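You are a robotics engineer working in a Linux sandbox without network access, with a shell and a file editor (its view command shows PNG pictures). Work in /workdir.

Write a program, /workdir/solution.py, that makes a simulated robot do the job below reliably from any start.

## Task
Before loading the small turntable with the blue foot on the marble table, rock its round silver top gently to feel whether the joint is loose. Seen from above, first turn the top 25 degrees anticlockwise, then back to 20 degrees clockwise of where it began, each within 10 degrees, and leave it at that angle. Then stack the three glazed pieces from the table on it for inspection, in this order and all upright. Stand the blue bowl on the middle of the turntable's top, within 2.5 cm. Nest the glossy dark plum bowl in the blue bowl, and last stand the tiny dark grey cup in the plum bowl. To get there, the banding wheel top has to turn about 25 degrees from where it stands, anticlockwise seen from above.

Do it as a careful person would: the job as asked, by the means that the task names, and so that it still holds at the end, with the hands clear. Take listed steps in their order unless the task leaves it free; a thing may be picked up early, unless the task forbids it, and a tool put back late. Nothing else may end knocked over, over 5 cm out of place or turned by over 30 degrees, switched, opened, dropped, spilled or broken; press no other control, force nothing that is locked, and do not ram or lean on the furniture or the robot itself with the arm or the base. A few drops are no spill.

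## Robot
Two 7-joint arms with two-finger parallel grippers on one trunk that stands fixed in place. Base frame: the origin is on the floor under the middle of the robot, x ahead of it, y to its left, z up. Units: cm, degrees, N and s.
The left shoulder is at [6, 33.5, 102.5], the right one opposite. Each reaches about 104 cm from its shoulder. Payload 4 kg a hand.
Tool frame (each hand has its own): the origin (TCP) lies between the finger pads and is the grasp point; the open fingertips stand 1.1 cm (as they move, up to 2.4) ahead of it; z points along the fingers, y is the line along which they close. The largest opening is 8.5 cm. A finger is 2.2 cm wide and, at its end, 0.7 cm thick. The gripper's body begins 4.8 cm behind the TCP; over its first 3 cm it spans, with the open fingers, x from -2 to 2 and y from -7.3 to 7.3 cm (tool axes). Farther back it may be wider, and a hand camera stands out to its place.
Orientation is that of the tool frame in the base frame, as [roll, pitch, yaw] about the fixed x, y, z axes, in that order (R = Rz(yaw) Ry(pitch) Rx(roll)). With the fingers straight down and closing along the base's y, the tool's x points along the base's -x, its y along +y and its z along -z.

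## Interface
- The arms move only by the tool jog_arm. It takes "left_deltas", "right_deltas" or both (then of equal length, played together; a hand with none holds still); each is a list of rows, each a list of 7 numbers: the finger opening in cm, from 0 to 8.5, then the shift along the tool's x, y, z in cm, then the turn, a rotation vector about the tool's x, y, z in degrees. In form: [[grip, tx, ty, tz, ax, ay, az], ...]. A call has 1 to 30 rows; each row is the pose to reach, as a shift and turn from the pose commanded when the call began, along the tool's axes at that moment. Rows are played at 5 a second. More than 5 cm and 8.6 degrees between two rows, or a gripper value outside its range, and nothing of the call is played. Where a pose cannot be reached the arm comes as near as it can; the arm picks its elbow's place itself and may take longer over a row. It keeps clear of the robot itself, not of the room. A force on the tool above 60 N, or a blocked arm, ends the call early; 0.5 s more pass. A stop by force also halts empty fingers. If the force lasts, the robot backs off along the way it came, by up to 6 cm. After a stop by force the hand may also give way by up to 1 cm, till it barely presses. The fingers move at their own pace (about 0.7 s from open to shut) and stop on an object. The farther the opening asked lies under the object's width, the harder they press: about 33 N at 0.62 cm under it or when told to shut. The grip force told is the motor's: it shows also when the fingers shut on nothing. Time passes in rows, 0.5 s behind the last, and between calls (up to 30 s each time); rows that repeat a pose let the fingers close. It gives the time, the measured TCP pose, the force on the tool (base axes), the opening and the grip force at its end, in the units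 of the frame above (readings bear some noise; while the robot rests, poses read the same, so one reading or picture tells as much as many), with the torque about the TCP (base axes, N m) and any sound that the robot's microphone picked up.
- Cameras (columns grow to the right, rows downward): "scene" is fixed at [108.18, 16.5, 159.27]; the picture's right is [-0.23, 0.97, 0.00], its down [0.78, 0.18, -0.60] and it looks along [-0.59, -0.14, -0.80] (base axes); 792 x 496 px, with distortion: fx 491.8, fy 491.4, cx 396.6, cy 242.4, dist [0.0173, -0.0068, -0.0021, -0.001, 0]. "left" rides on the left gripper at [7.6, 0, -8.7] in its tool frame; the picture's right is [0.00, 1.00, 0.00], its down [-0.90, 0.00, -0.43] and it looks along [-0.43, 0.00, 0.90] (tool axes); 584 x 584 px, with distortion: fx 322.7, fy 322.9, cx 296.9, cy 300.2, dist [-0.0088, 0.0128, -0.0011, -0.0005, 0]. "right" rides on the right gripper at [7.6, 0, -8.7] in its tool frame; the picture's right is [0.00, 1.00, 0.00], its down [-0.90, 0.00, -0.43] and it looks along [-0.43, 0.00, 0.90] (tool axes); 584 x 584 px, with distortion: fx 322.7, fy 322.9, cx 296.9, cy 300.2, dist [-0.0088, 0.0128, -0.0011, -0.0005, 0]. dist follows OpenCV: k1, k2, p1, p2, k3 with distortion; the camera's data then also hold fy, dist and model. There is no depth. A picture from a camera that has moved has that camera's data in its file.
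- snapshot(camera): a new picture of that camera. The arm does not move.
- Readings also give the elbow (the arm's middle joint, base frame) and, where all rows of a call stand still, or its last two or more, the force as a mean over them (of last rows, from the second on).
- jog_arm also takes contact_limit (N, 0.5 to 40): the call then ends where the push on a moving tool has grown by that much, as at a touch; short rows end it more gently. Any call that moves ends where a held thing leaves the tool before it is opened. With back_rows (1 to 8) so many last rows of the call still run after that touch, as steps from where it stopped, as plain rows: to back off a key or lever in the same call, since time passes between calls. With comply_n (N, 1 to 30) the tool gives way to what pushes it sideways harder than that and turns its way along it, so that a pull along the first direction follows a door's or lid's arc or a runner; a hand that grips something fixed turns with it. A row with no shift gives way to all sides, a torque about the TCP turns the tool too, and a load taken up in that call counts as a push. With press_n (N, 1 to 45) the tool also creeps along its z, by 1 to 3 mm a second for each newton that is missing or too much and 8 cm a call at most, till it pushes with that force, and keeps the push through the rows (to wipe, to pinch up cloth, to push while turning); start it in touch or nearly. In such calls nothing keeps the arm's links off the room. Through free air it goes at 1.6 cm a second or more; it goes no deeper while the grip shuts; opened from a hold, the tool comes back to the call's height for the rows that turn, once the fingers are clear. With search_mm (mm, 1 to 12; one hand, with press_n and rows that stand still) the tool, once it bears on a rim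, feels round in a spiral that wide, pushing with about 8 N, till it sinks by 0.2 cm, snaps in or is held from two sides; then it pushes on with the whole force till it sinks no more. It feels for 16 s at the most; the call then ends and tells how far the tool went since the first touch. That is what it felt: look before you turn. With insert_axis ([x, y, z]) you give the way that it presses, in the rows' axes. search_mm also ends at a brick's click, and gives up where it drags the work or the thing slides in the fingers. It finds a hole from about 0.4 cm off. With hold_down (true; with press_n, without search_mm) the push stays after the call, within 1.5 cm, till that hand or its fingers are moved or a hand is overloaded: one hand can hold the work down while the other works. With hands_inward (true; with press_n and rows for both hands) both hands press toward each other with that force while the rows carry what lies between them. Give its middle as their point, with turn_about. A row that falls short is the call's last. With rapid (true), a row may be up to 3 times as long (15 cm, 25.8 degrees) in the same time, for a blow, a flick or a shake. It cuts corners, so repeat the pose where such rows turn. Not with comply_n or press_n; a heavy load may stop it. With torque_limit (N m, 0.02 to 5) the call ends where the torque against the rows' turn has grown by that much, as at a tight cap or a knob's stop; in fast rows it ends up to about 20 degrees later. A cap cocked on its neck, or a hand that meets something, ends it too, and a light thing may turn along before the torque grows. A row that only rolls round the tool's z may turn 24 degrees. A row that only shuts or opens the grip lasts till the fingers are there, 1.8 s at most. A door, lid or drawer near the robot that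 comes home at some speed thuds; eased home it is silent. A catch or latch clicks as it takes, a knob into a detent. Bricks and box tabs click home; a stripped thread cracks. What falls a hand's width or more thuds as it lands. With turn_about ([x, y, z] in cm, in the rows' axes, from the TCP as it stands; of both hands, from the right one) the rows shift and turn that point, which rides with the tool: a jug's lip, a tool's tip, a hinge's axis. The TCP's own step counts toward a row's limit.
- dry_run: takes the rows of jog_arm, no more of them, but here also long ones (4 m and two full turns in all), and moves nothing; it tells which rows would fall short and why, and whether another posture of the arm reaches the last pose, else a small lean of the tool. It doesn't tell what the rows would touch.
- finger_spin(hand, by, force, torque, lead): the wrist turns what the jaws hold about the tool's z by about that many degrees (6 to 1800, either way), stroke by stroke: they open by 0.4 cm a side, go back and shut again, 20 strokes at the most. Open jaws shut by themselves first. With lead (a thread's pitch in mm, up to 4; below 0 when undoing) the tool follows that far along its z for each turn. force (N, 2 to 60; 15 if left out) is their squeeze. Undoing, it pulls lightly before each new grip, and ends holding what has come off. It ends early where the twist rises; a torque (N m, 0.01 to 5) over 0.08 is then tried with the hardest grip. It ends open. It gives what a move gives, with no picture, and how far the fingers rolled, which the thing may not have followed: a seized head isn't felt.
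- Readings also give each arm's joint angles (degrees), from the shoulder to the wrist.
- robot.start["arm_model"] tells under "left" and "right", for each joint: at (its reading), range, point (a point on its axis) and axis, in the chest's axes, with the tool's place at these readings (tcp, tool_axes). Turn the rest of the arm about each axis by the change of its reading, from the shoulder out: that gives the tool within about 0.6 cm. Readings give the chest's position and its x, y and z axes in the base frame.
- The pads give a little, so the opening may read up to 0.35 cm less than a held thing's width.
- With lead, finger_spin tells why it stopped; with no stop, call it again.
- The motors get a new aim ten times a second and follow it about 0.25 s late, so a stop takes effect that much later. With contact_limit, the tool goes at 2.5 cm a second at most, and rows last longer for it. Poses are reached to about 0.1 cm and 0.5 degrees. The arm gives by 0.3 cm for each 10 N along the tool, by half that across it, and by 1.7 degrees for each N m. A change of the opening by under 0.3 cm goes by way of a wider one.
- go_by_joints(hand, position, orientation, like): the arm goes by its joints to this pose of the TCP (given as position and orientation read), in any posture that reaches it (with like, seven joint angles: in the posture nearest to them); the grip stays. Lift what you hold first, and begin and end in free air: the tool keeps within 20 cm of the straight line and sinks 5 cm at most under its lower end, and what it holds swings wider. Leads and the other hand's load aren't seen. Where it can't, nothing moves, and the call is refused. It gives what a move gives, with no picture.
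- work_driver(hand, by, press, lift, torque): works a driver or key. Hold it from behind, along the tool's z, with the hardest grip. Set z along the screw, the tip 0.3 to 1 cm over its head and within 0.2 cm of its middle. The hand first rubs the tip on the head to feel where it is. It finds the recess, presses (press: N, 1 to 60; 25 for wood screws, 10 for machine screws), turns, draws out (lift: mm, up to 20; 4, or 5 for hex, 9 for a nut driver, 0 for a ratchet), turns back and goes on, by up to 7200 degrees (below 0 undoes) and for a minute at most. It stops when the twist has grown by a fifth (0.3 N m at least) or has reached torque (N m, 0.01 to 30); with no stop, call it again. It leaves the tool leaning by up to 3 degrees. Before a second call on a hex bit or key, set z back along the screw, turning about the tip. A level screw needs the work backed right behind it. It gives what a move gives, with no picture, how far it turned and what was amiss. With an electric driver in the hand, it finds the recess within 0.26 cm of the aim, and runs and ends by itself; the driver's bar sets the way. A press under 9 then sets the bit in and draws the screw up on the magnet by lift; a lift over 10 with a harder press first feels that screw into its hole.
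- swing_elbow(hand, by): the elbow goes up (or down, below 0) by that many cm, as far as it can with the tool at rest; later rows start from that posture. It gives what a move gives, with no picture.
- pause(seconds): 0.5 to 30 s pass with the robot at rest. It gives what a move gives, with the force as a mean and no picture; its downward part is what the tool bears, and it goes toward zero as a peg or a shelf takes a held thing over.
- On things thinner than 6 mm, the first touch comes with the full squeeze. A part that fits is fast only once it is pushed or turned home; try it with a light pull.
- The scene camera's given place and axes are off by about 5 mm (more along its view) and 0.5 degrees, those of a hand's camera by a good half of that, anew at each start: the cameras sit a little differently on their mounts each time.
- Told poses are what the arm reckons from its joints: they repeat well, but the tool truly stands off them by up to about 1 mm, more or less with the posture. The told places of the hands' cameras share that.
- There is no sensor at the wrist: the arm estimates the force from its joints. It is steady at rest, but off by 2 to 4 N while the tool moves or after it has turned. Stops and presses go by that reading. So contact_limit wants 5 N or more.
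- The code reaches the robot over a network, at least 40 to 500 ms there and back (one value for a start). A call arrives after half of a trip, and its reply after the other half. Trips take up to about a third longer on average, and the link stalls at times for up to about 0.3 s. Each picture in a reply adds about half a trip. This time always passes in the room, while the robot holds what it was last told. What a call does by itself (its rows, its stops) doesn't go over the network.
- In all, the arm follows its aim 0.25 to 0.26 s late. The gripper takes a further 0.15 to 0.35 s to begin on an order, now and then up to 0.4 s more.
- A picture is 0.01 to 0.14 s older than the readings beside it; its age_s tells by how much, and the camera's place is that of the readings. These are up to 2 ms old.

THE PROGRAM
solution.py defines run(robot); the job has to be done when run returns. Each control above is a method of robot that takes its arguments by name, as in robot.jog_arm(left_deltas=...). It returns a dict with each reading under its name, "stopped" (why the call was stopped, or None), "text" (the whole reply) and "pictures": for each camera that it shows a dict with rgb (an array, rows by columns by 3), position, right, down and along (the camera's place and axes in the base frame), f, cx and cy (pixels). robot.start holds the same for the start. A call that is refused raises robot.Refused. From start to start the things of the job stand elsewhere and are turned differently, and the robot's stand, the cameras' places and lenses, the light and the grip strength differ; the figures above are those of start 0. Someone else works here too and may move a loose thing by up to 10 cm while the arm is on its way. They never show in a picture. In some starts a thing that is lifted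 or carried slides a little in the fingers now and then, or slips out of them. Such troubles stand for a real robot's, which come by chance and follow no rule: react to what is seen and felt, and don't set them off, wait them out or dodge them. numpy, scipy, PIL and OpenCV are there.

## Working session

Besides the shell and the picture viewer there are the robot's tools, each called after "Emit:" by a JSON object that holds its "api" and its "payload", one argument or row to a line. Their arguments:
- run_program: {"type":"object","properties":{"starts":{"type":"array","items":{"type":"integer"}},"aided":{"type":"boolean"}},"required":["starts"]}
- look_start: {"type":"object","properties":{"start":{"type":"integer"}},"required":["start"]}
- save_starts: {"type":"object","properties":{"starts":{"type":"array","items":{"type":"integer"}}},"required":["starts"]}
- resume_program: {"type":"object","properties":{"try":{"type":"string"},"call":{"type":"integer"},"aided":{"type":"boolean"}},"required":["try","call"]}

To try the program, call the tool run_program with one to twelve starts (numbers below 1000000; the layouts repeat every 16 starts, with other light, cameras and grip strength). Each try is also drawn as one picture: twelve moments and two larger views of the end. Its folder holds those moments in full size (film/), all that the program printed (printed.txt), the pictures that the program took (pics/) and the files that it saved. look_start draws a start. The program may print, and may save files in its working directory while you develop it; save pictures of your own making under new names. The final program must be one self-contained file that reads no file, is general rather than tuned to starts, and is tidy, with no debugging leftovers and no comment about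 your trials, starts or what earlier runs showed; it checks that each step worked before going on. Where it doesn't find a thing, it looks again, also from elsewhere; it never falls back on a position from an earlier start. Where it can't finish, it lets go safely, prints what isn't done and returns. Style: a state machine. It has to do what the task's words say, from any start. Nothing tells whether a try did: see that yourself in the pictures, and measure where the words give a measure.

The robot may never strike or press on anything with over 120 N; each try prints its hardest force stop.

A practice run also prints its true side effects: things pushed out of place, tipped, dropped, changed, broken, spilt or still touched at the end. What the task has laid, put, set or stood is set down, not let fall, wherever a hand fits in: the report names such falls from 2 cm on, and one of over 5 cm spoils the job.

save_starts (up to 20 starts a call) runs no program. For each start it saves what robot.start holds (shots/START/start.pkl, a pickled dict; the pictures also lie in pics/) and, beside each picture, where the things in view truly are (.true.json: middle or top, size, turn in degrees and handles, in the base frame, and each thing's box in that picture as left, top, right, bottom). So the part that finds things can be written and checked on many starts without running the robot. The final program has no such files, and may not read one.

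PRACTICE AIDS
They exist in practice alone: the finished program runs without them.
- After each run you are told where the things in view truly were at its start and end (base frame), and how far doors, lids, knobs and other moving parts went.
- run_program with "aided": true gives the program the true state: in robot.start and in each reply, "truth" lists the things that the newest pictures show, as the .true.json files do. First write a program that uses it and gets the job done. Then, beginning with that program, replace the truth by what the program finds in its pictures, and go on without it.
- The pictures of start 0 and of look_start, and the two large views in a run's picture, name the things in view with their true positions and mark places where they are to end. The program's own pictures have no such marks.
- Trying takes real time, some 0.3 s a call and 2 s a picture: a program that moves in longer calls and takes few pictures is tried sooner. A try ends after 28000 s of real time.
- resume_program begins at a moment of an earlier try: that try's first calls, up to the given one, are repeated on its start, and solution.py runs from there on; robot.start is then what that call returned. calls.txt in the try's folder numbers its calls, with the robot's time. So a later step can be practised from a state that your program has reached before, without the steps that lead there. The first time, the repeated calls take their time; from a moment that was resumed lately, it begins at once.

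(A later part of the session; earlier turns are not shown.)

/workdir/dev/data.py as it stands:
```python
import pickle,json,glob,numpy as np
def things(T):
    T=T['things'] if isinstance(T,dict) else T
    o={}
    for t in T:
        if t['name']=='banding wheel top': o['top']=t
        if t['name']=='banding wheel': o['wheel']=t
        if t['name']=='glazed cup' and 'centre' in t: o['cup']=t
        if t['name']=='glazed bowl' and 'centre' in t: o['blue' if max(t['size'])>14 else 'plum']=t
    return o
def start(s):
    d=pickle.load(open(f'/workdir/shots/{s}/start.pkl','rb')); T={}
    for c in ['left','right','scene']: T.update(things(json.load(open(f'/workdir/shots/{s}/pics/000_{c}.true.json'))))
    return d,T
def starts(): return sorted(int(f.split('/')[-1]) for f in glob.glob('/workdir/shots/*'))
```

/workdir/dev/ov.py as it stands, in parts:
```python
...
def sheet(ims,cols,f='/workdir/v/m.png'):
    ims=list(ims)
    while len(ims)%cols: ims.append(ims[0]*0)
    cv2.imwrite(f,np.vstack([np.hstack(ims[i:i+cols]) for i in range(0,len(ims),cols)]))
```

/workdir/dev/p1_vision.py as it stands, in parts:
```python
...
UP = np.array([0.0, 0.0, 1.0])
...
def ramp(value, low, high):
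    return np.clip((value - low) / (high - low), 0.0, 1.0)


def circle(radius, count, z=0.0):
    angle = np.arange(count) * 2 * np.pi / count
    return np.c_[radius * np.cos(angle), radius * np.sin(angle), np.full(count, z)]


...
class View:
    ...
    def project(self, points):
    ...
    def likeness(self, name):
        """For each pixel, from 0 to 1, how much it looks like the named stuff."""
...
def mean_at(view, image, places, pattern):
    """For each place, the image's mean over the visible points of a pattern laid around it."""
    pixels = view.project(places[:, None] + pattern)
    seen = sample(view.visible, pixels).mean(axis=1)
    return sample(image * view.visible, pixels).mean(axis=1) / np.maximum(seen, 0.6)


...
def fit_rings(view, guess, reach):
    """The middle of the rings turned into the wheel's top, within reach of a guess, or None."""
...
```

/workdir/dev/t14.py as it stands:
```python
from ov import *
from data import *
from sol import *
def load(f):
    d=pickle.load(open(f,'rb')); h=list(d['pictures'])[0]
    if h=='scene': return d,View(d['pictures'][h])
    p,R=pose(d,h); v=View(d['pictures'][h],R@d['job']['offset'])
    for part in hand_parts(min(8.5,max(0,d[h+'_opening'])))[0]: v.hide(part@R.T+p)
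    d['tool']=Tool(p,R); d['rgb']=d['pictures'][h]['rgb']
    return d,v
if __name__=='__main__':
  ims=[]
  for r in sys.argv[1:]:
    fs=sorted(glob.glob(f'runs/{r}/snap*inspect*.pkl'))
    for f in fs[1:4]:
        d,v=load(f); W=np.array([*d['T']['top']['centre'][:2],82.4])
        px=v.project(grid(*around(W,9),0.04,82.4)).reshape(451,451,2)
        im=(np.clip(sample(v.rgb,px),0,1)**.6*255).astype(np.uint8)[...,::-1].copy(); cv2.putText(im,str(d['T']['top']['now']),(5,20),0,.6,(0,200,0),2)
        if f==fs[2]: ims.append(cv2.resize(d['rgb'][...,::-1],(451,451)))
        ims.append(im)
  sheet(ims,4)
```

```bash
cd /workdir; grep -v "^  [0-9]" runs/009_start0/log.txt | cut -c1-250; echo; sed -n '/FIND_PIECE plum/,$p' runs/009_start11/log.txt | cut -c1-250
```

```text
FIND_WHEEL blue
INSPECT blue
    > read_stack 
    > read_wheel [59.87  0.87 82.4 ] angle 0.0 true 0.0
TURN_WHEEL blue
INSPECT blue
    > read_stack 
    > read_wheel [59.86  0.89 82.4 ] angle 26.0 true 26.1
TURN_WHEEL blue
INSPECT blue
    > read_stack 
    > read_wheel [59.87  0.86 82.4 ] angle -22.0 true -21.7
FIND_PIECE blue
APPROACH blue
    > grasp right 4.0 cam 88 tip 16 inward -2 roll 74 stretch 37.5 fit True room 12.8 risk 0.0000 0.1s blue@[ 56.56 -25.09  79.15] lean 0.0 err [-0.24 -0.09  0.05] true 0
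    > follow_piece True blue@[ 56.56 -24.93  79.15] lean 0.0 err [-0.24  0.07  0.05] true 0
PICK_UP blue
    > follow_piece True blue@[ 56.6  -24.96  79.15] lean 0.0 err [-0.2   0.04  0.05] true 0
CARRY blue
    > read_hold [0.26 5.   8.2 ] blue@[ 56.67 -24.46  81.06] lean 1.9 err [ 0.07  0.04 -0.24] true 2
SET_DOWN blue
    > read_hold [0.27 5.05 8.15] blue@[59.84  0.91 87.97] lean 0.5 err [ 0.04  0.11 -0.23] true 1
    > read_seat None [59.82  0.99 82.4 ]
    > read_hold [0.34 5.02 8.15] blue@[59.8   0.96 87.13] lean 0.3 err [-0.    0.06 -0.17] true 1
INSPECT blue
    > read_stack blue@[59.52  0.69 85.55] lean 0.0 err [-0.18 -0.11 -0.05] true 0
    > read_wheel [59.88  0.86 82.4 ] angle -23.0 true -21.7
FIND_PIECE plum
APPROACH plum
    > grasp right 4.0 cam 98 tip 13 inward 8 roll 78 stretch 66.8 fit True room 3.4 risk 0.0043 0.1s plum@[81.49 -9.8  78.84] lean 0.0 err [-0.21 -0.2   0.04] true 0
    > follow_piece True plum@[81.45 -9.59 78.83] lean 0.0 err [-0.25  0.01  0.03] true 0
PICK_UP plum
    > follow_piece True plum@[81.5  -9.58 78.83] lean 0.0 err [-0.2   0.02  0.03] true 0
CARRY plum
    > read_hold [0.11 4.56 8.25] plum@[81.33 -9.35 80.49] lean 2.4 err [ 0.13  0.05 -0.21] true 1
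SET_DOWN plum
    > read_hold [0.11 4.34 8.72] plum@[59.49  0.72 93.48] lean 2.1 err [-0.01  0.02 -0.12] true 0
    > read_seat None [59.53  0.79 83.  ]
    > read_hold [0.14 4.38 8.83] plum@[59.68  0.8  88.82] lean 0.9 err [ 0.08  0.1  -0.18] true 2
INSPECT plum
    > read_stack blue@[59.5   0.68 85.55] lean 0.0 err [-0.2  -0.12 -0.05] true 0 | plum@[59.25  0.64 86.05] lean 2.8 err [-0.35 -0.16  0.15] true 0
    > read_wheel [59.85  0.85 82.4 ] angle -23.0 true -21.6
FIND_PIECE cup
APPROACH cup
    > grasp left 7.0 cam -106 tip 0 inward -16 roll 103 stretch 45.9 fit True room 14.0 risk 0.0000 0.1s cup@[51.06 30.84 78.3 ] lean 0.0 err [-0.04 -0.16 -0.  ] true 0
    > follow_piece True cup@[51.12 30.97 78.3 ] lean 0.0 err [ 0.02 -0.03 -0.  ] true 0
PICK_UP cup
    > follow_piece True cup@[51.1  31.01 78.3 ] lean 0.0 err [0.   0.01 0.  ] true 0
CARRY cup
    > read_hold [0.06 0.02 5.01] cup@[51.09 31.01 79.03] lean 0.1 err [-0.01  0.11 -0.07] true 0
SET_DOWN cup
    > read_hold [0.08 0.02 5.26] cup@[59.42  0.68 94.8 ] lean 0.3 err [ 0.02  0.08 -0.1 ] true 0
    > read_seat None [59.61  0.75 83.81]
    > read_hold [0.08 0.   5.26] cup@[59.61  0.73 89.14] lean 0.2 err [0.01 0.03 0.04] true 0
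INSPECT cup
    > read_stack blue@[59.56  0.68 85.55] lean 0.0 err [-0.14 -0.12 -0.05] true 0 | plum@[59.39  0.53 86.  ] lean 0.6 err [-0.21 -0.27  0.1 ] true 0 | cup@[59.46  0.61 86.07] lean 0.0 err [-0.14 -0.09  0.07] true 0
    > read_wheel [59.89  0.84 82.4 ] angle -23.0 true -21.6
FINISH None
END [] {'top': ([60.0, 1.0, 81.7], None, 68.4), 'blue': ([59.7, 0.8, 85.6], 0, None), 'plum': ([59.6, 0.8, 85.9], 0, None), 'cup': ([59.6, 0.7, 86.0], 0, None), 'wheel': ([60.0, 1.0, 78.1], 0, None)}

FIND_PIECE plum
  48 snap s t=97.3 
  49 jog_ r t=101.6 P=[72.47,-14.06,109.92] o=8.53 F=[-0.3,-2.2,0.5] J6,7=[98.0,126.9] 
  50 snap r t=101.6 
APPROACH plum
    > grasp right 4.0 cam 68 tip 13 inward -22 roll 48 stretch 66.0 fit True room 8.2 risk 0.0000 0.1s plum@[ 79.58 -15.98  78.84] lean 0.0 err [0.08 0.02 0.04] true 0
  51 jog_ r t=106.2 P=[70.31,-12.41,98.31] o=4.03 F=[1.7,-0.7,3.4] J6,7=[86.7,27.5] 
  52 jog_ r t=108.7 P=[72.61,-13.05,87.49] o=4.03 F=[1.4,-0.5,1.6] J6,7=[75.2,23.8] 
  53 snap r t=108.7 
    > follow_piece True plum@[ 79.7  -15.96  78.84] lean 0.0 err [0.2  0.04 0.04] true 0
PICK_UP plum
  54 jog_ r t=112.7 P=[73.75,-13.54,82.67] o=4.03 F=[0.6,0.1,0.3] J6,7=[71.4,23.7] 
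  55 snap r t=112.7 
    > follow_piece True plum@[ 79.61 -15.92  78.84] lean 0.0 err [0.11 0.08 0.04] true 0
  56 jog_ r t=114.8 P=[73.76,-13.57,82.71] o=0.78 F=[-0.1,-1.0,1.3] J6,7=[71.3,23.4] plum=([79.6,-16.0,78.9],157.0,0) 
  57 jog_ r t=116.7 P=[73.79,-13.57,84.68] o=0.71 F=[0.6,0.1,-1.5] J6,7=[73.5,25.1] plum=([79.6,-16.0,80.7],157.0,1) 
CARRY plum
  58 snap r t=116.7 
    > read_hold [0.2  4.6  7.99] plum@[ 79.71 -15.73  80.75] lean 1.3 err [0.11 0.27 0.05] true 1
  59 jog_ r t=119.8 P=[73.67,-13.57,97.95] o=0.71 F=[-0.3,-0.3,-2.1] J6,7=[89.0,34.5] plum=([79.5,-16.0,94.0],157.0,1) 
  60 jog_ r t=124.5 P=[51.14,-3.74,97.87] o=0.71 F=[-1.4,-1.3,-4.2] J6,7=[71.5,65.8] plum=([55.4,0.9,94.0],-133.0,2) 
SET_DOWN plum
  61 snap r t=124.5 
    > read_hold [0.11 4.56 7.93] plum@[55.36  0.93 94.04] lean 0.8 err [-0.04  0.03  0.04] true 2
    > read_seat None [55.05  1.13 83.  ]
  62 jog_ r t=127.1 P=[50.77,-3.6,92.53] o=0.71 F=[0.2,0.2,-3.1] J6,7=[63.2,61.5] plum=([55.1,1.1,88.8],-133.0,1) 
  63 snap r t=127.1 plum=([55.1,1.2,88.8],-133.0,1) 
    > read_hold [0.06 4.59 7.9 ] plum@[55.01  1.18 88.84] lean 1.2 err [-0.09 -0.02  0.04] true 1
  64 jog_ r t=129.2 P=[50.88,-3.6,91.52] o=0.71 F=[-1.6,0.5,-2.7] J6,7=[62.4,61.7] plum=([55.1,1.2,87.8],-133.0,0) 
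  65 jog_ r t=130.9 P=[50.9,-3.6,91.49] o=4.0 F=[-0.1,-0.1,-0.2] J6,7=[62.2,61.6] top=71.2 blue=([54.1,0.2,85.6],-78.0,0) plum=([53.9,-0.1,86.4],-132.0,6) 
  66 jog_ r t=133.4 P=[50.37,-4.22,94.42] o=4.0 F=[0.1,0.2,-2.0] J6,7=[65.6,63.2] top=72.0 blue=([54.0,0.0,85.6],-78.0,0) plum=([53.7,-0.3,86.2],-132.0,6) 
  67 jog_ r t=134.4 P=[49.97,-4.66,97.02] o=4.0 F=[-1.2,0.3,-1.6] J6,7=[68.1,65.0] 
INSPECT plum
  68 jog_ r t=137.5 P=[49.21,-0.64,98.51] o=8.49 F=[-2.7,-0.6,-3.2] J6,7=[76.5,106.8] 
  69 snap r t=137.5 
    > read_stack blue@[53.95 -0.08 85.55] lean 0.0 err [-0.05 -0.08 -0.05] true 0 | plum@[53.7  -0.44 86.24] lean 5.4 err [ 0.   -0.14  0.04] true 6
    > read_wheel [54.97  0.98 82.4 ] angle None true -18.0
  70 jog_ r t=138.9 P=[49.11,-0.59,94.94] o=8.49 F=[-1.7,-1.3,-3.6] J6,7=[73.4,102.2] 
  71 snap r t=138.9 
    > read_stack blue@[53.89  0.09 85.55] lean 0.0 err [-0.11  0.09 -0.05] true 0 | plum@[53.49 -0.31 86.26] lean 5.9 err [-0.21 -0.01  0.06] true 6
    > read_wheel [54.92  0.97 82.4 ] angle None true -18.0
  72 jog_ r t=141.1 P=[49.05,1.93,98.55] o=8.49 F=[-0.5,-2.1,-3.4] J6,7=[83.6,83.6] 
  73 snap r t=141.1 
    > read_stack 
    > read_wheel [55.01  1.08 82.4 ] angle None true -18.0
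FIND_PIECE blue
  74 snap s t=141.1 
  75 jog_ r t=146.2 P=[39.9,-35.94,110.09] o=8.49 F=[0.3,0.0,0.2] J6,7=[98.8,94.9] 
  76 jog_ l t=150.5 P=[49.0,-0.12,109.86] o=8.53 F=[0.0,0.8,-1.5] J6,7=[76.6,119.8] 
  77 snap l t=150.5 
  78 jog_ l t=153.7 P=[49.55,22.49,109.95] o=8.53 F=[2.5,-1.5,-2.1] J6,7=[69.2,122.3] 
  79 snap l t=153.7 
  80 jog_ l t=156.4 P=[39.95,36.08,109.98] o=8.53 F=[1.5,1.5,-0.8] J6,7=[83.6,139.1] 
  81 jog_ r t=158.7 P=[49.68,-22.41,110.01] o=8.49 F=[-0.5,-1.1,-2.0] J6,7=[90.1,94.3] 
  82 snap r t=158.7 
  83 jog_ r t=161.3 P=[40.01,-36.13,110.01] o=8.49 F=[-0.1,-0.9,-0.1] J6,7=[98.5,95.6] 
  84 jog_ l t=166.2 P=[68.09,2.67,109.99] o=8.53 F=[-0.6,1.5,-1.8] J6,7=[91.0,134.3] 
  85 snap l t=166.2 
  86 jog_ l t=169.3 P=[74.35,22.32,110.1] o=8.53 F=[2.4,-0.3,-0.3] J6,7=[90.6,134.3] 
  87 snap l t=169.3 
  88 jog_ l t=173.8 P=[39.95,35.96,110.02] o=8.53 F=[2.9,0.8,-0.7] J6,7=[83.6,138.3] 
  89 jog_ r t=178.1 P=[74.33,-22.38,109.88] o=8.49 F=[-1.4,-1.8,-1.8] J6,7=[100.9,125.9] 
  90 snap r t=178.1 
!! SNAG find_piece Snag('the next piece was not found standing on the table')
RECOVER blue
INSPECT blue
  91 jog_ r t=182.5 P=[49.21,-0.42,98.5] o=8.49 F=[-2.9,-1.6,-3.6] J6,7=[79.2,105.0] 
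  92 snap r t=182.5 
    > read_stack blue@[53.84 -0.04 85.55] lean 0.0 err [-0.16 -0.04 -0.05] true 0 | plum@[53.62 -0.42 86.28] lean 5.6 err [-0.08 -0.12  0.08] true 6
    > read_wheel [54.93  0.95 82.4 ] angle None true -18.0
  93 jog_ r t=183.9 P=[49.13,-0.69,95.02] o=8.49 F=[-2.0,-2.1,-3.5] J6,7=[75.9,101.9] 
  94 snap r t=183.9 
    > read_stack blue@[53.84 -0.02 85.55] lean 0.0 err [-0.16 -0.02 -0.05] true 0 | plum@[53.47 -0.36 86.28] lean 6.0 err [-0.23 -0.06  0.08] true 6
    > read_wheel [54.92  0.97 82.4 ] angle None true -18.0
  95 jog_ r t=186.3 P=[48.96,2.06,98.59] o=8.49 F=[-0.8,-1.7,-1.9] J6,7=[87.3,82.1] 
  96 snap r t=186.3 
    > read_stack blue@[53.84  0.07 85.55] lean 0.0 err [-0.16  0.07 -0.05] true 0 | plum@[53.7  -0.29 86.22] lean 5.5 err [0.   0.01 0.02] true 6
    > read_wheel [54.96  1.06 82.4 ] angle None true -18.0
FIND_PIECE cup
  97 snap s t=186.3 
  98 jog_ r t=191.7 P=[40.19,-36.13,109.86] o=8.49 F=[0.0,-0.5,1.4] J6,7=[101.3,91.8] 
  99 jog_ l t=196.1 P=[60.64,3.44,110.01] o=8.53 F=[0.1,2.2,-2.7] J6,7=[81.7,125.0] 
  100 snap l t=196.1 
APPROACH cup
    > grasp left 7.0 cam 33 tip 10 inward -147 roll -55 stretch 71.1 fit True room 1.5 risk 0.0110 0.3s cup@[66.96  4.2  78.3 ] lean 0.0 err [-0.04  0.   -0.  ] true 0
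  101 jog_ l t=201.9 P=[62.94,5.8,101.93] o=7.04 F=[1.7,1.2,1.8] J6,7=[85.8,28.8] 
  102 jog_ l t=206.3 P=[64.71,7.4,95.47] o=7.04 F=[2.6,1.4,2.1] J6,7=[98.8,-52.2] 
  103 jog_ l t=209.0 P=[67.8,4.82,84.58] o=7.04 F=[2.1,2.1,3.5] J6,7=[93.4,-53.0] 
  104 snap l t=209.0 
    > follow_piece True cup@[67.11  4.14 78.3 ] lean 0.0 err [ 0.11 -0.06 -0.  ] true 0
PICK_UP cup
  105 jog_ l t=212.8 P=[67.32,4.23,79.75] o=7.04 F=[0.6,0.0,-1.3] J6,7=[85.7,-52.3] 
  106 snap l t=212.8 
    > follow_piece True cup@[67.11  4.12 78.3 ] lean 0.0 err [ 0.11 -0.08 -0.  ] true 0
  107 jog_ l t=215.4 P=[67.34,4.24,79.76] o=4.68 F=[0.2,0.4,0.7] J6,7=[85.6,-52.3] cup=([67.1,4.1,78.3],-83.0,0) 
  108 jog_ l t=217.3 P=[67.02,4.37,81.78] o=4.68 F=[0.5,-1.0,-4.3] J6,7=[86.9,-52.5] cup=([66.7,4.2,80.3],-83.0,0) 
CARRY cup
  109 snap l t=217.3 
    > read_hold [ 0.4  -0.    4.01] cup@[66.77  4.21 80.06] lean 0.1 err [ 0.07  0.01 -0.24] true 0
  110 jog_ l t=220.9 P=[63.33,5.79,97.04] o=4.68 F=[0.9,1.2,-1.9] J6,7=[99.3,-54.3] cup=([63.1,5.6,95.6],-83.0,0) 
  111 jog_ l t=225.9 P=[58.32,2.5,97.12] o=4.68 F=[-0.8,1.5,-1.8] J6,7=[82.1,22.2] cup=([58.3,2.6,95.6],-172.0,10) 
  112 jog_ l t=231.0 P=[53.47,-0.62,97.15] o=4.68 F=[-1.3,-1.0,-4.7] J6,7=[76.6,92.4] cup=([53.7,-0.4,95.7],97.0,0) 
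SET_DOWN cup
  113 snap l t=231.0 
    > read_hold [ 0.41 -0.01  3.72] cup@[53.67 -0.5  95.72] lean 0.6 err [-0.03 -0.1   0.02] true 0
    > read_seat None [53.74 -0.62 83.99]
  114 jog_ l t=233.8 P=[53.52,-0.73,90.75] o=4.68 F=[-0.8,-1.1,-6.1] J6,7=[67.6,89.2] cup=([53.8,-0.5,89.3],97.0,0) 
  115 snap l t=233.8 
    > read_hold [ 0.44 -0.02  3.64] cup@[53.72 -0.63 89.39] lean 0.7 err [-0.08 -0.13  0.09] true 0
  116 jog_ l t=239.1 P=[53.59,-0.73,88.3] o=4.68 F=[-1.7,1.4,2.0] J6,7=[64.8,87.6] cup=([53.9,-0.5,86.8],97.0,1) 
  117 jog_ l t=241.3 P=[53.52,-0.71,87.87] o=4.68 F=[0.0,-0.6,0.3] J6,7=[64.0,87.2] top=71.9 cup=([53.8,-0.5,86.4],97.0,2) stopped in row 7 (left hand): the force on the tool changed by as much as was asked; the c
  118 jog_ l t=242.9 P=[53.51,-0.72,87.87] o=5.77 F=[0.3,-0.9,-0.6] J6,7=[64.0,87.2] cup=([53.9,-0.3,86.3],103.0,6) 
  119 jog_ l t=245.4 P=[53.03,-1.03,90.82] o=5.8 F=[2.3,-2.4,-2.9] J6,7=[67.7,88.1] 
  120 jog_ l t=246.7 P=[52.02,-1.61,97.05] o=5.77 F=[-0.4,-0.2,-3.0] J6,7=[76.0,90.1] 
INSPECT cup
  121 jog_ l t=248.0 P=[50.2,-2.44,98.48] o=8.53 F=[2.5,0.0,-0.8] J6,7=[77.8,78.7] 
  122 snap l t=248.0 
    > read_stack blue@[53.88 -0.02 85.55] lean 0.0 err [-0.12 -0.02 -0.05] true 0 | plum@[53.71 -0.29 86.15] lean 6.4 err [ 0.01  0.01 -0.05] true 6 | cup@[53.95 -0.24 86.23] lean 0.0 err [ 0.05  0.06 -0.07] true 6
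    > read_wheel [52.93  1.77 82.4 ] angle None true -18.1
  123 jog_ l t=249.4 P=[47.93,-1.79,94.97] o=8.53 F=[-0.2,-2.6,-0.9] J6,7=[71.2,74.0] 
  124 snap l t=249.4 
    > read_stack blue@[53.8  -0.04 85.55] lean 0.0 err [-0.2  -0.04 -0.05] true 0 | plum@[53.46 -0.36 86.2 ] lean 5.6 err [-0.24 -0.06  0.  ] true 6 | cup@[53.78 -0.29 86.28] lean 0.0 err [-0.12  0.01 -0.02] true 6
    > read_wheel [54.89  0.94 82.4 ] angle None true -18.1
  125 jog_ l t=251.6 P=[52.04,-4.32,98.49] o=8.53 F=[2.4,-0.6,0.8] J6,7=[93.6,64.0] 
  126 snap l t=251.6 
    > read_stack blue@[53.91 -0.12 85.55] lean 0.0 err [-0.09 -0.12 -0.05] true 0 | plum@[53.74 -0.28 85.93] lean 4.5 err [ 0.04  0.02 -0.27] true 6 | cup@[53.97 -0.32 86.01] lean 0.0 err [ 0.07 -0.02 -0.29] true 6
    > read_wheel [52.92 -0.07 82.4 ] angle None true -18.1
FINISH None
  127 jog_ l t=256.9 P=[40.08,36.04,109.85] o=8.53 F=[2.0,-2.3,-2.0] J6,7=[83.2,139.0] 
END ['confirm that the top has kept its angle'] {'top': ([55.0, 1.0, 81.7], None, 71.9), 'blue': ([54.0, 0.0, 85.6], 0, None), 'plum': ([53.7, -0.3, 86.2], 6, None), 'cup': ([53.9, -0.3, 86.3], 6, None), 'wheel': ([55.0, 1.0, 78.1], 0, None)}
```

View /workdir/runs/009_start11/film.png

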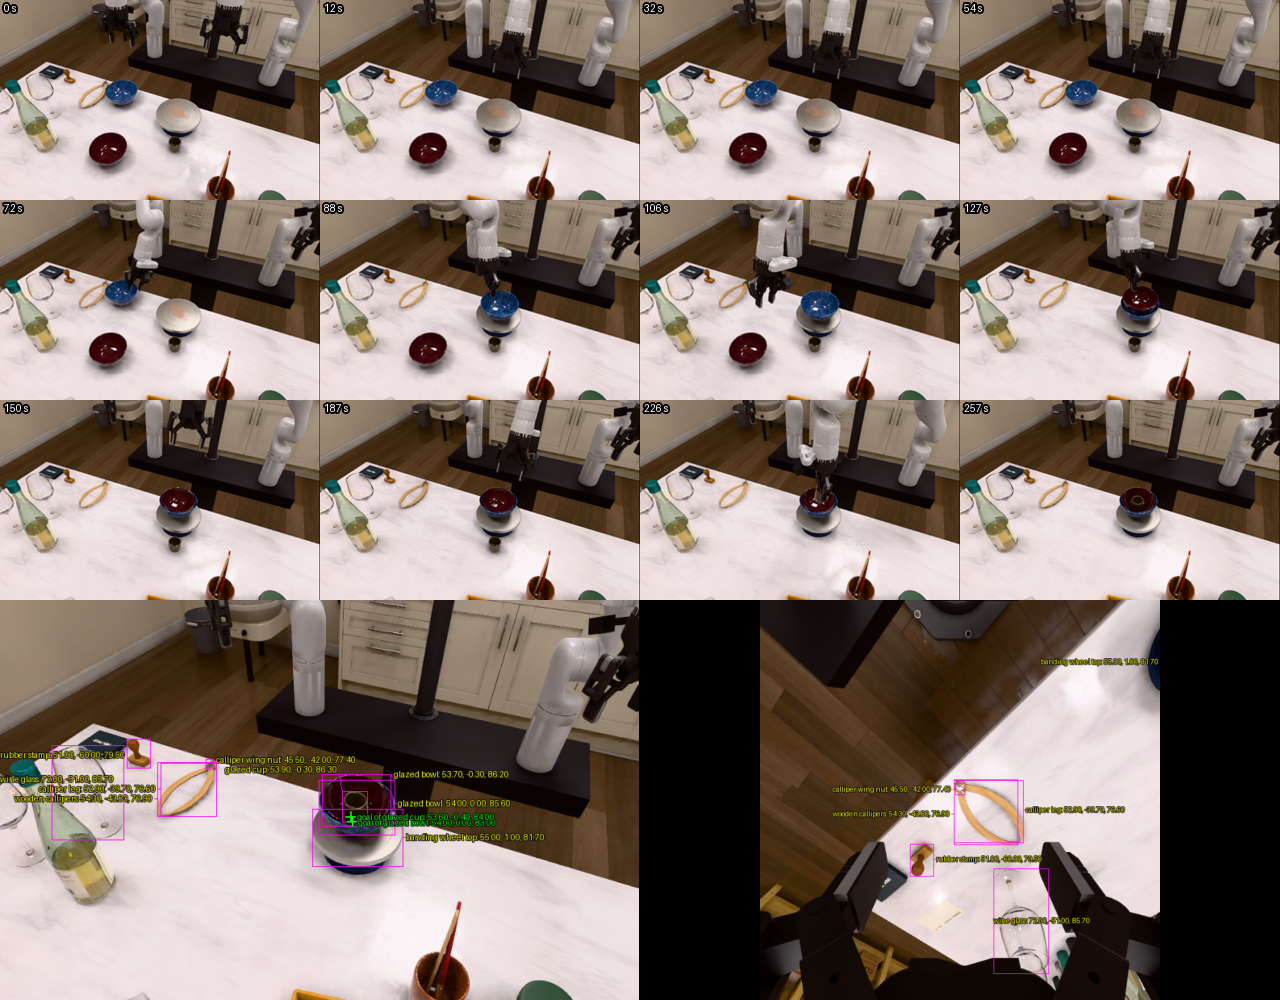

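```bash
cd /workdir; grep -A7 "SET_DOWN plum" runs/009_start{0,2}/log.txt -h | cut -c1-250;  grep -A10 "SET_DOWN plum" runs/009_start{0,2}/log.txt -h | grep "o=[34]"; cat > dev/t19.py <<'E'
from t14 import *
ims=[]
for f in sys.argv[1:]:
    d,v=load(glob.glob('runs/'+f+'*')[0]); W=np.array([*d['T']['top']['centre'][:2],82.4])
    c=v.project(W+UP*3); r=150; S=1.5; M=np.array([[S,0,-(c[0]-r)*S],[0,S,-(c[1]-r)*S]])
    grey = np.log(v.rgb[..., 0] + 0.1)
    lines = ramp(cv2.morphologyEx(grey, cv2.MORPH_BLACKHAT, np.ones((5, 5), np.uint8)), 0.005, 0.05)
    lines *= cv2.erode(v.rgb.min(axis=2), np.ones((3, 3), np.uint8)) > 0.15
    for im in [(np.clip(v.rgb,0,1)**.6*255)[...,::-1], np.dstack([v.likeness('blue'),np.maximum(lines*.7,v.likeness('cup')),v.likeness('plum')])*255]:
        ims.append(cv2.warpAffine(np.ascontiguousarray(im).astype(np.uint8),M,(450,450)))
sheet(ims,4)
E
python dev/t19.py 009_start11/snap{069,071,073,122,126} 009_start0/snap092
```

```text
SET_DOWN plum
  59 snap r t=115.6 plum=([59.5,0.7,93.6],-79.0,0) 
    > read_hold [0.11 4.34 8.72] plum@[59.49  0.72 93.48] lean 2.1 err [-0.01  0.02 -0.12] true 0
    > read_seat None [59.53  0.79 83.  ]
  60 jog_ r t=117.9 P=[55.35,-4.37,93.14] o=0.4 F=[-0.8,0.2,-0.4] J6,7=[52.7,78.5] plum=([59.6,0.7,89.0],-79.0,2) 
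  61 snap r t=117.9 
    > read_hold [0.14 4.38 8.83] plum@[59.68  0.8  88.82] lean 0.9 err [ 0.08  0.1  -0.18] true 2
  62 jog_ r t=120.7 P=[55.22,-4.27,91.41] o=0.4 F=[0.8,0.4,-1.2] J6,7=[52.6,76.7] plum=([59.5,0.7,87.2],-79.0,1) 
--
SET_DOWN plum
  69 snap r t=146.1 
    > read_hold [-0.28  4.42  8.19] plum@[49.76  0.3  94.  ] lean 1.0 err [-0.04 -0.   -0.  ] true 1
    > read_seat None [49.67  0.76 83.  ]
  70 jog_ r t=148.9 P=[45.04,-3.75,92.72] o=0.65 F=[1.9,0.2,-3.4] J6,7=[44.4,69.3] plum=([49.7,0.9,88.9],-177.0,2) 
  71 snap r t=148.9 plum=([49.7,0.8,88.9],-177.0,2) 
    > read_hold [-0.27  4.39  8.15] plum@[49.64  0.82 88.93] lean 0.4 err [-0.06  0.02  0.03] true 2
  72 jog_ r t=151.2 P=[45.08,-3.83,91.43] o=0.65 F=[1.3,-2.1,-3.6] J6,7=[42.6,67.0] plum=([49.8,0.8,87.7],-177.0,2) 
  63 jog_ r t=122.6 P=[55.21,-4.27,91.42] o=4.0 F=[-0.3,0.7,0.5] J6,7=[52.6,76.7] top=68.4 plum=([59.6,0.8,85.9],-82.0,0) 
  64 jog_ r t=125.1 P=[54.69,-4.93,94.3] o=4.0 F=[0.8,1.8,-0.2] J6,7=[55.6,78.5] 
  65 jog_ r t=126.1 P=[54.2,-5.46,97.05] o=4.0 F=[0.4,0.7,-0.8] J6,7=[58.7,80.3] 
  73 jog_ r t=153.2 P=[45.07,-3.82,91.43] o=4.0 F=[-0.8,-0.4,-1.1] J6,7=[42.6,67.1] top=69.1 plum=([49.7,0.7,85.9],179.0,0) 
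  74 jog_ r t=155.7 P=[44.53,-4.37,94.39] o=4.0 F=[-1.2,0.6,-0.8] J6,7=[46.2,70.4] 
  75 jog_ r t=156.9 P=[43.91,-4.95,97.04] o=4.0 F=[0.1,0.9,-2.4] J6,7=[49.5,73.4] 
```

View /workdir/v/m.png

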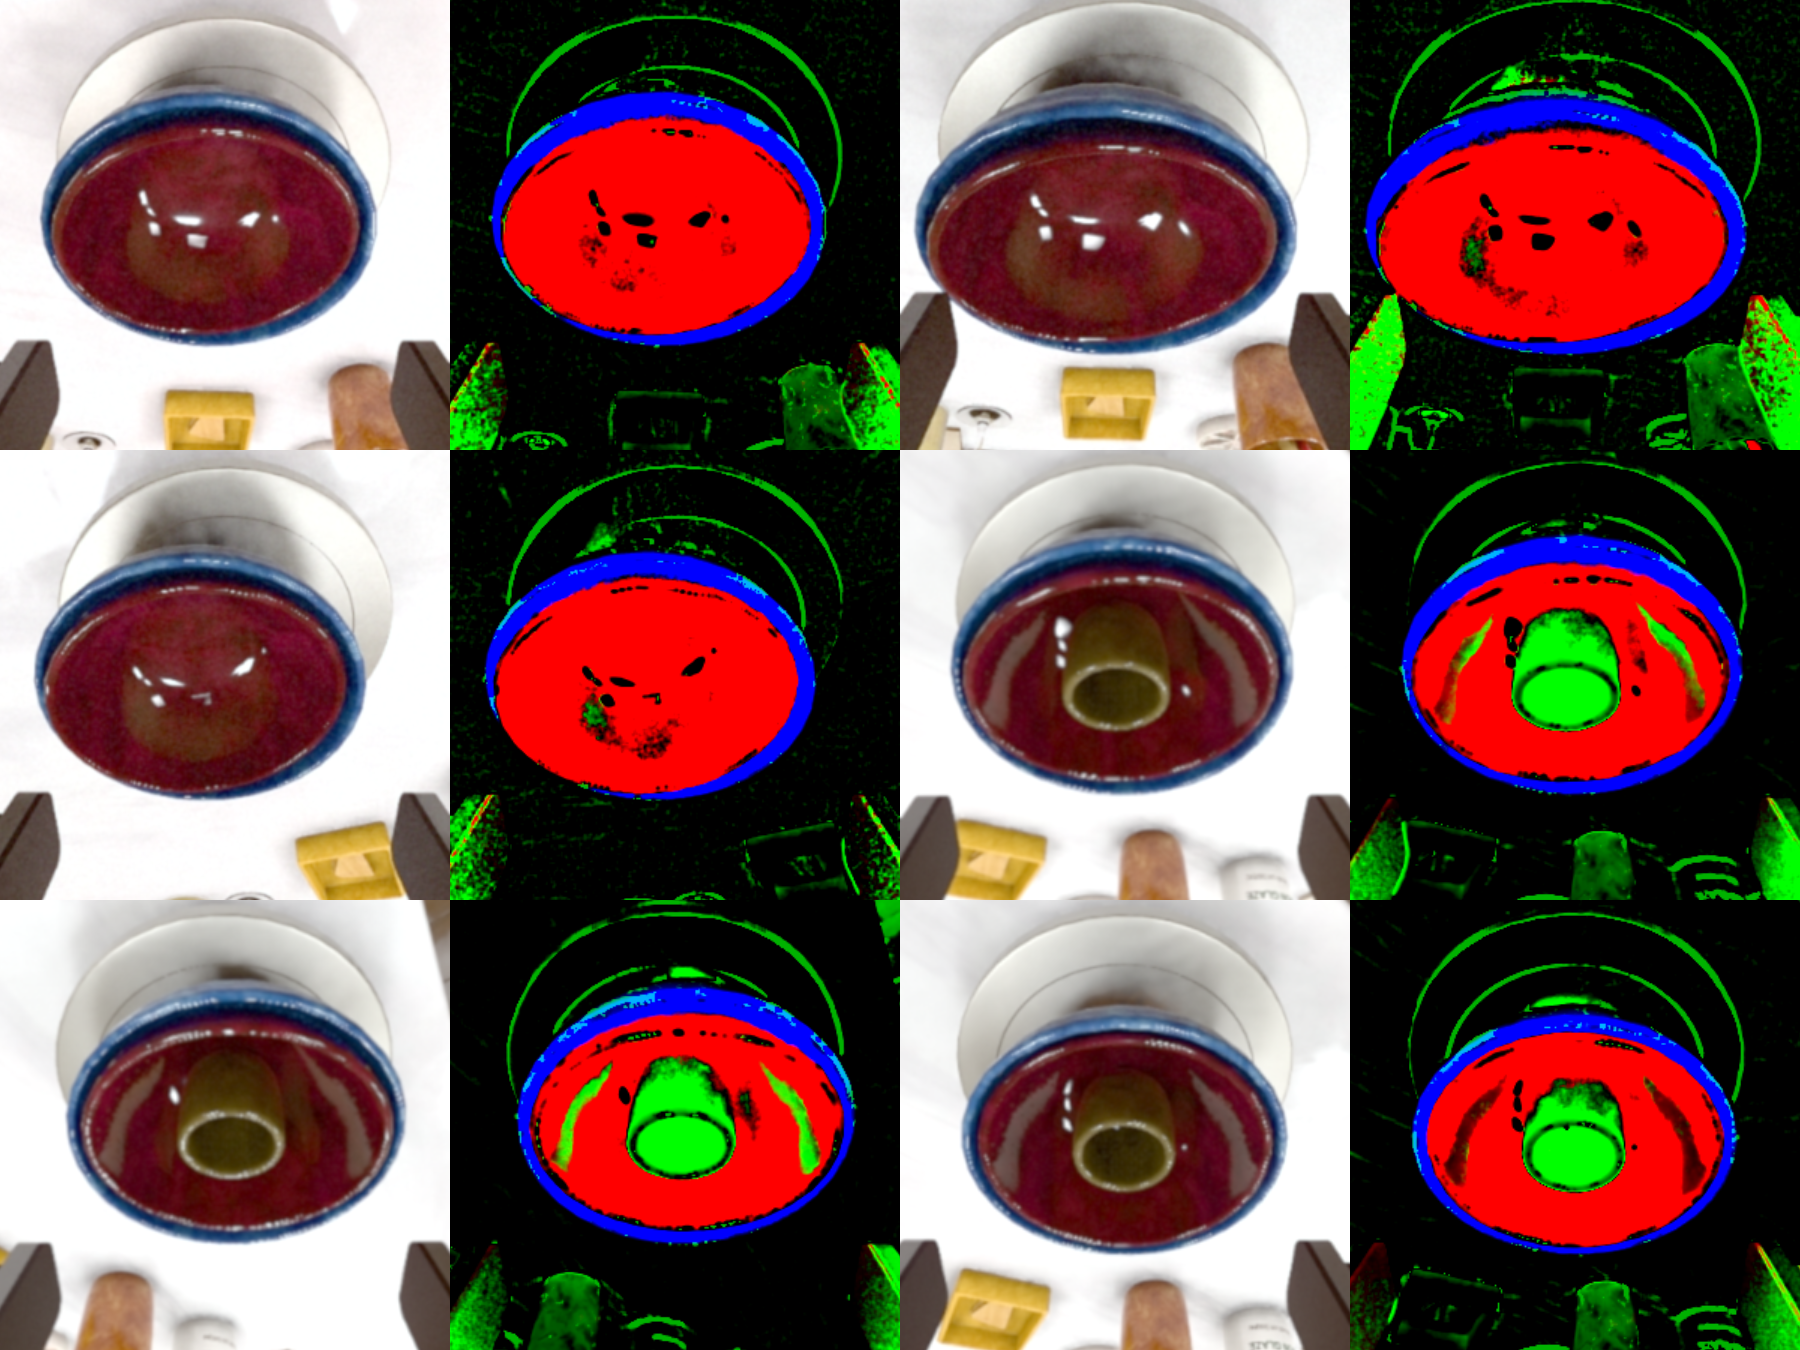

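```bash
cd /workdir; cat > dev/t20.py <<'E'
from t14 import *
np.set_printoptions(precision=2,suppress=True,linewidth=200)
RR=np.arange(8.5,9.15,.05); print(RR)
for f in sorted(glob.glob('runs/009_start[02]/snap*_[lr]*_[if][n][sd][pw]*')):
    d,v=load(f); W=fit_rings(v,np.array([*d['T']['top']['centre'][:2],82.4]),.6)
    grey = np.log(v.rgb[..., 0] + 0.1)
    lines = ramp(cv2.morphologyEx(grey, cv2.MORPH_BLACKHAT, np.ones((5, 5), np.uint8)), 0.005, 0.05)
    lines *= cv2.erode(v.rgb.min(axis=2), np.ones((3, 3), np.uint8)) > 0.15
    print(f[9:40],np.array([mean_at(v,lines,W[None],circle(r,100))[0] for r in [4.2,6.8,*RR]]))
E
python dev/t20.py; python dev/t19.py 009_start2/snap{040,069,093} 009_start11/snap{038,061,113} 2>&1 | tail -1; ls runs/009_start{2,11}/*setdown*
```

```text
[8.5  8.55 8.6  8.65 8.7  8.75 8.8  8.85 8.9  8.95 9.   9.05 9.1  9.15]
start0/snap007_right_inspect-bl [0.54 0.49 0.05 0.06 0.07 0.07 0.07 0.07 0.11 0.26 0.39 0.41 0.34 0.23 0.15 0.1 ]
start0/snap015_right_inspect-bl [0.55 0.47 0.06 0.07 0.08 0.08 0.08 0.09 0.16 0.33 0.4  0.4  0.29 0.19 0.13 0.08]
start0/snap023_right_inspect-bl [0.57 0.52 0.06 0.07 0.07 0.08 0.09 0.1  0.18 0.33 0.41 0.4  0.31 0.2  0.14 0.08]
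start0/snap045_right_inspect-bl [0.06 0.39 0.01 0.01 0.   0.   0.01 0.09 0.22 0.38 0.48 0.41 0.28 0.19 0.14 0.06]
start0/snap067_right_inspect-pl [0.01 0.37 0.01 0.01 0.01 0.01 0.01 0.06 0.19 0.35 0.47 0.43 0.3  0.2  0.13 0.06]
start0/snap092_left_inspect-cup [0.02 0.37 0.   0.   0.01 0.01 0.01 0.04 0.13 0.3  0.43 0.37 0.27 0.18 0.12 0.06]
start2/snap007_left_inspect-blu [0.47 0.4  0.03 0.04 0.06 0.07 0.08 0.09 0.14 0.26 0.36 0.4  0.33 0.21 0.13 0.06]
start2/snap015_left_inspect-blu [0.46 0.34 0.03 0.04 0.05 0.06 0.07 0.08 0.12 0.25 0.41 0.45 0.36 0.24 0.14 0.07]
start2/snap023_left_inspect-blu [0.48 0.34 0.02 0.04 0.05 0.06 0.07 0.08 0.13 0.25 0.38 0.43 0.35 0.23 0.15 0.09]
start2/snap055_right_inspect-bl [0.07 0.36 0.   0.   0.   0.   0.   0.03 0.12 0.24 0.38 0.4  0.34 0.24 0.16 0.07]
start2/snap077_right_inspect-pl [0.   0.35 0.   0.   0.   0.   0.01 0.04 0.14 0.25 0.37 0.4  0.33 0.23 0.15 0.08]
start2/snap102_left_inspect-cup [0.08 0.38 0.   0.   0.   0.   0.02 0.06 0.14 0.27 0.38 0.37 0.25 0.15 0.09 0.04]
IndexError: list index out of range
runs/009_start11/snap039_right_setdown-blue.pkl
runs/009_start11/snap041_right_setdown-blue.pkl
runs/009_start11/snap061_right_setdown-plum.pkl
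runs/009_start11/snap063_right_setdown-plum.pkl
runs/009_start11/snap113_left_setdown-cup.pkl
runs/009_start11/snap115_left_setdown-cup.pkl
runs/009_start2/snap047_right_setdown-blue.pkl
runs/009_start2/snap049_right_setdown-blue.pkl
runs/009_start2/snap069_right_setdown-plum.pkl
runs/009_start2/snap071_right_setdown-plum.pkl
runs/009_start2/snap093_left_setdown-cup.pkl
runs/009_start2/snap095_left_setdown-cup.pkl
```

```bash
cd /workdir; cat > dev/t21.py <<'E'
from t14 import *
ims=[]
for f in sys.argv[1:]:
    d,v=load(glob.glob('runs/'+f+'*')[0])
    im=cv2.resize((np.clip(v.rgb,0,1)**.6*255)[...,::-1].astype(np.uint8),(450,450)); cv2.putText(im,f,(4,16),0,.5,(0,160,0),2); ims.append(im)
sheet(ims,3 if len(ims) in (3,5,6,9) else 4)
E
python dev/t21.py 009_start2/snap{047,069,093} 009_start11/snap{039,061,113}
```

```text
(no output)
```

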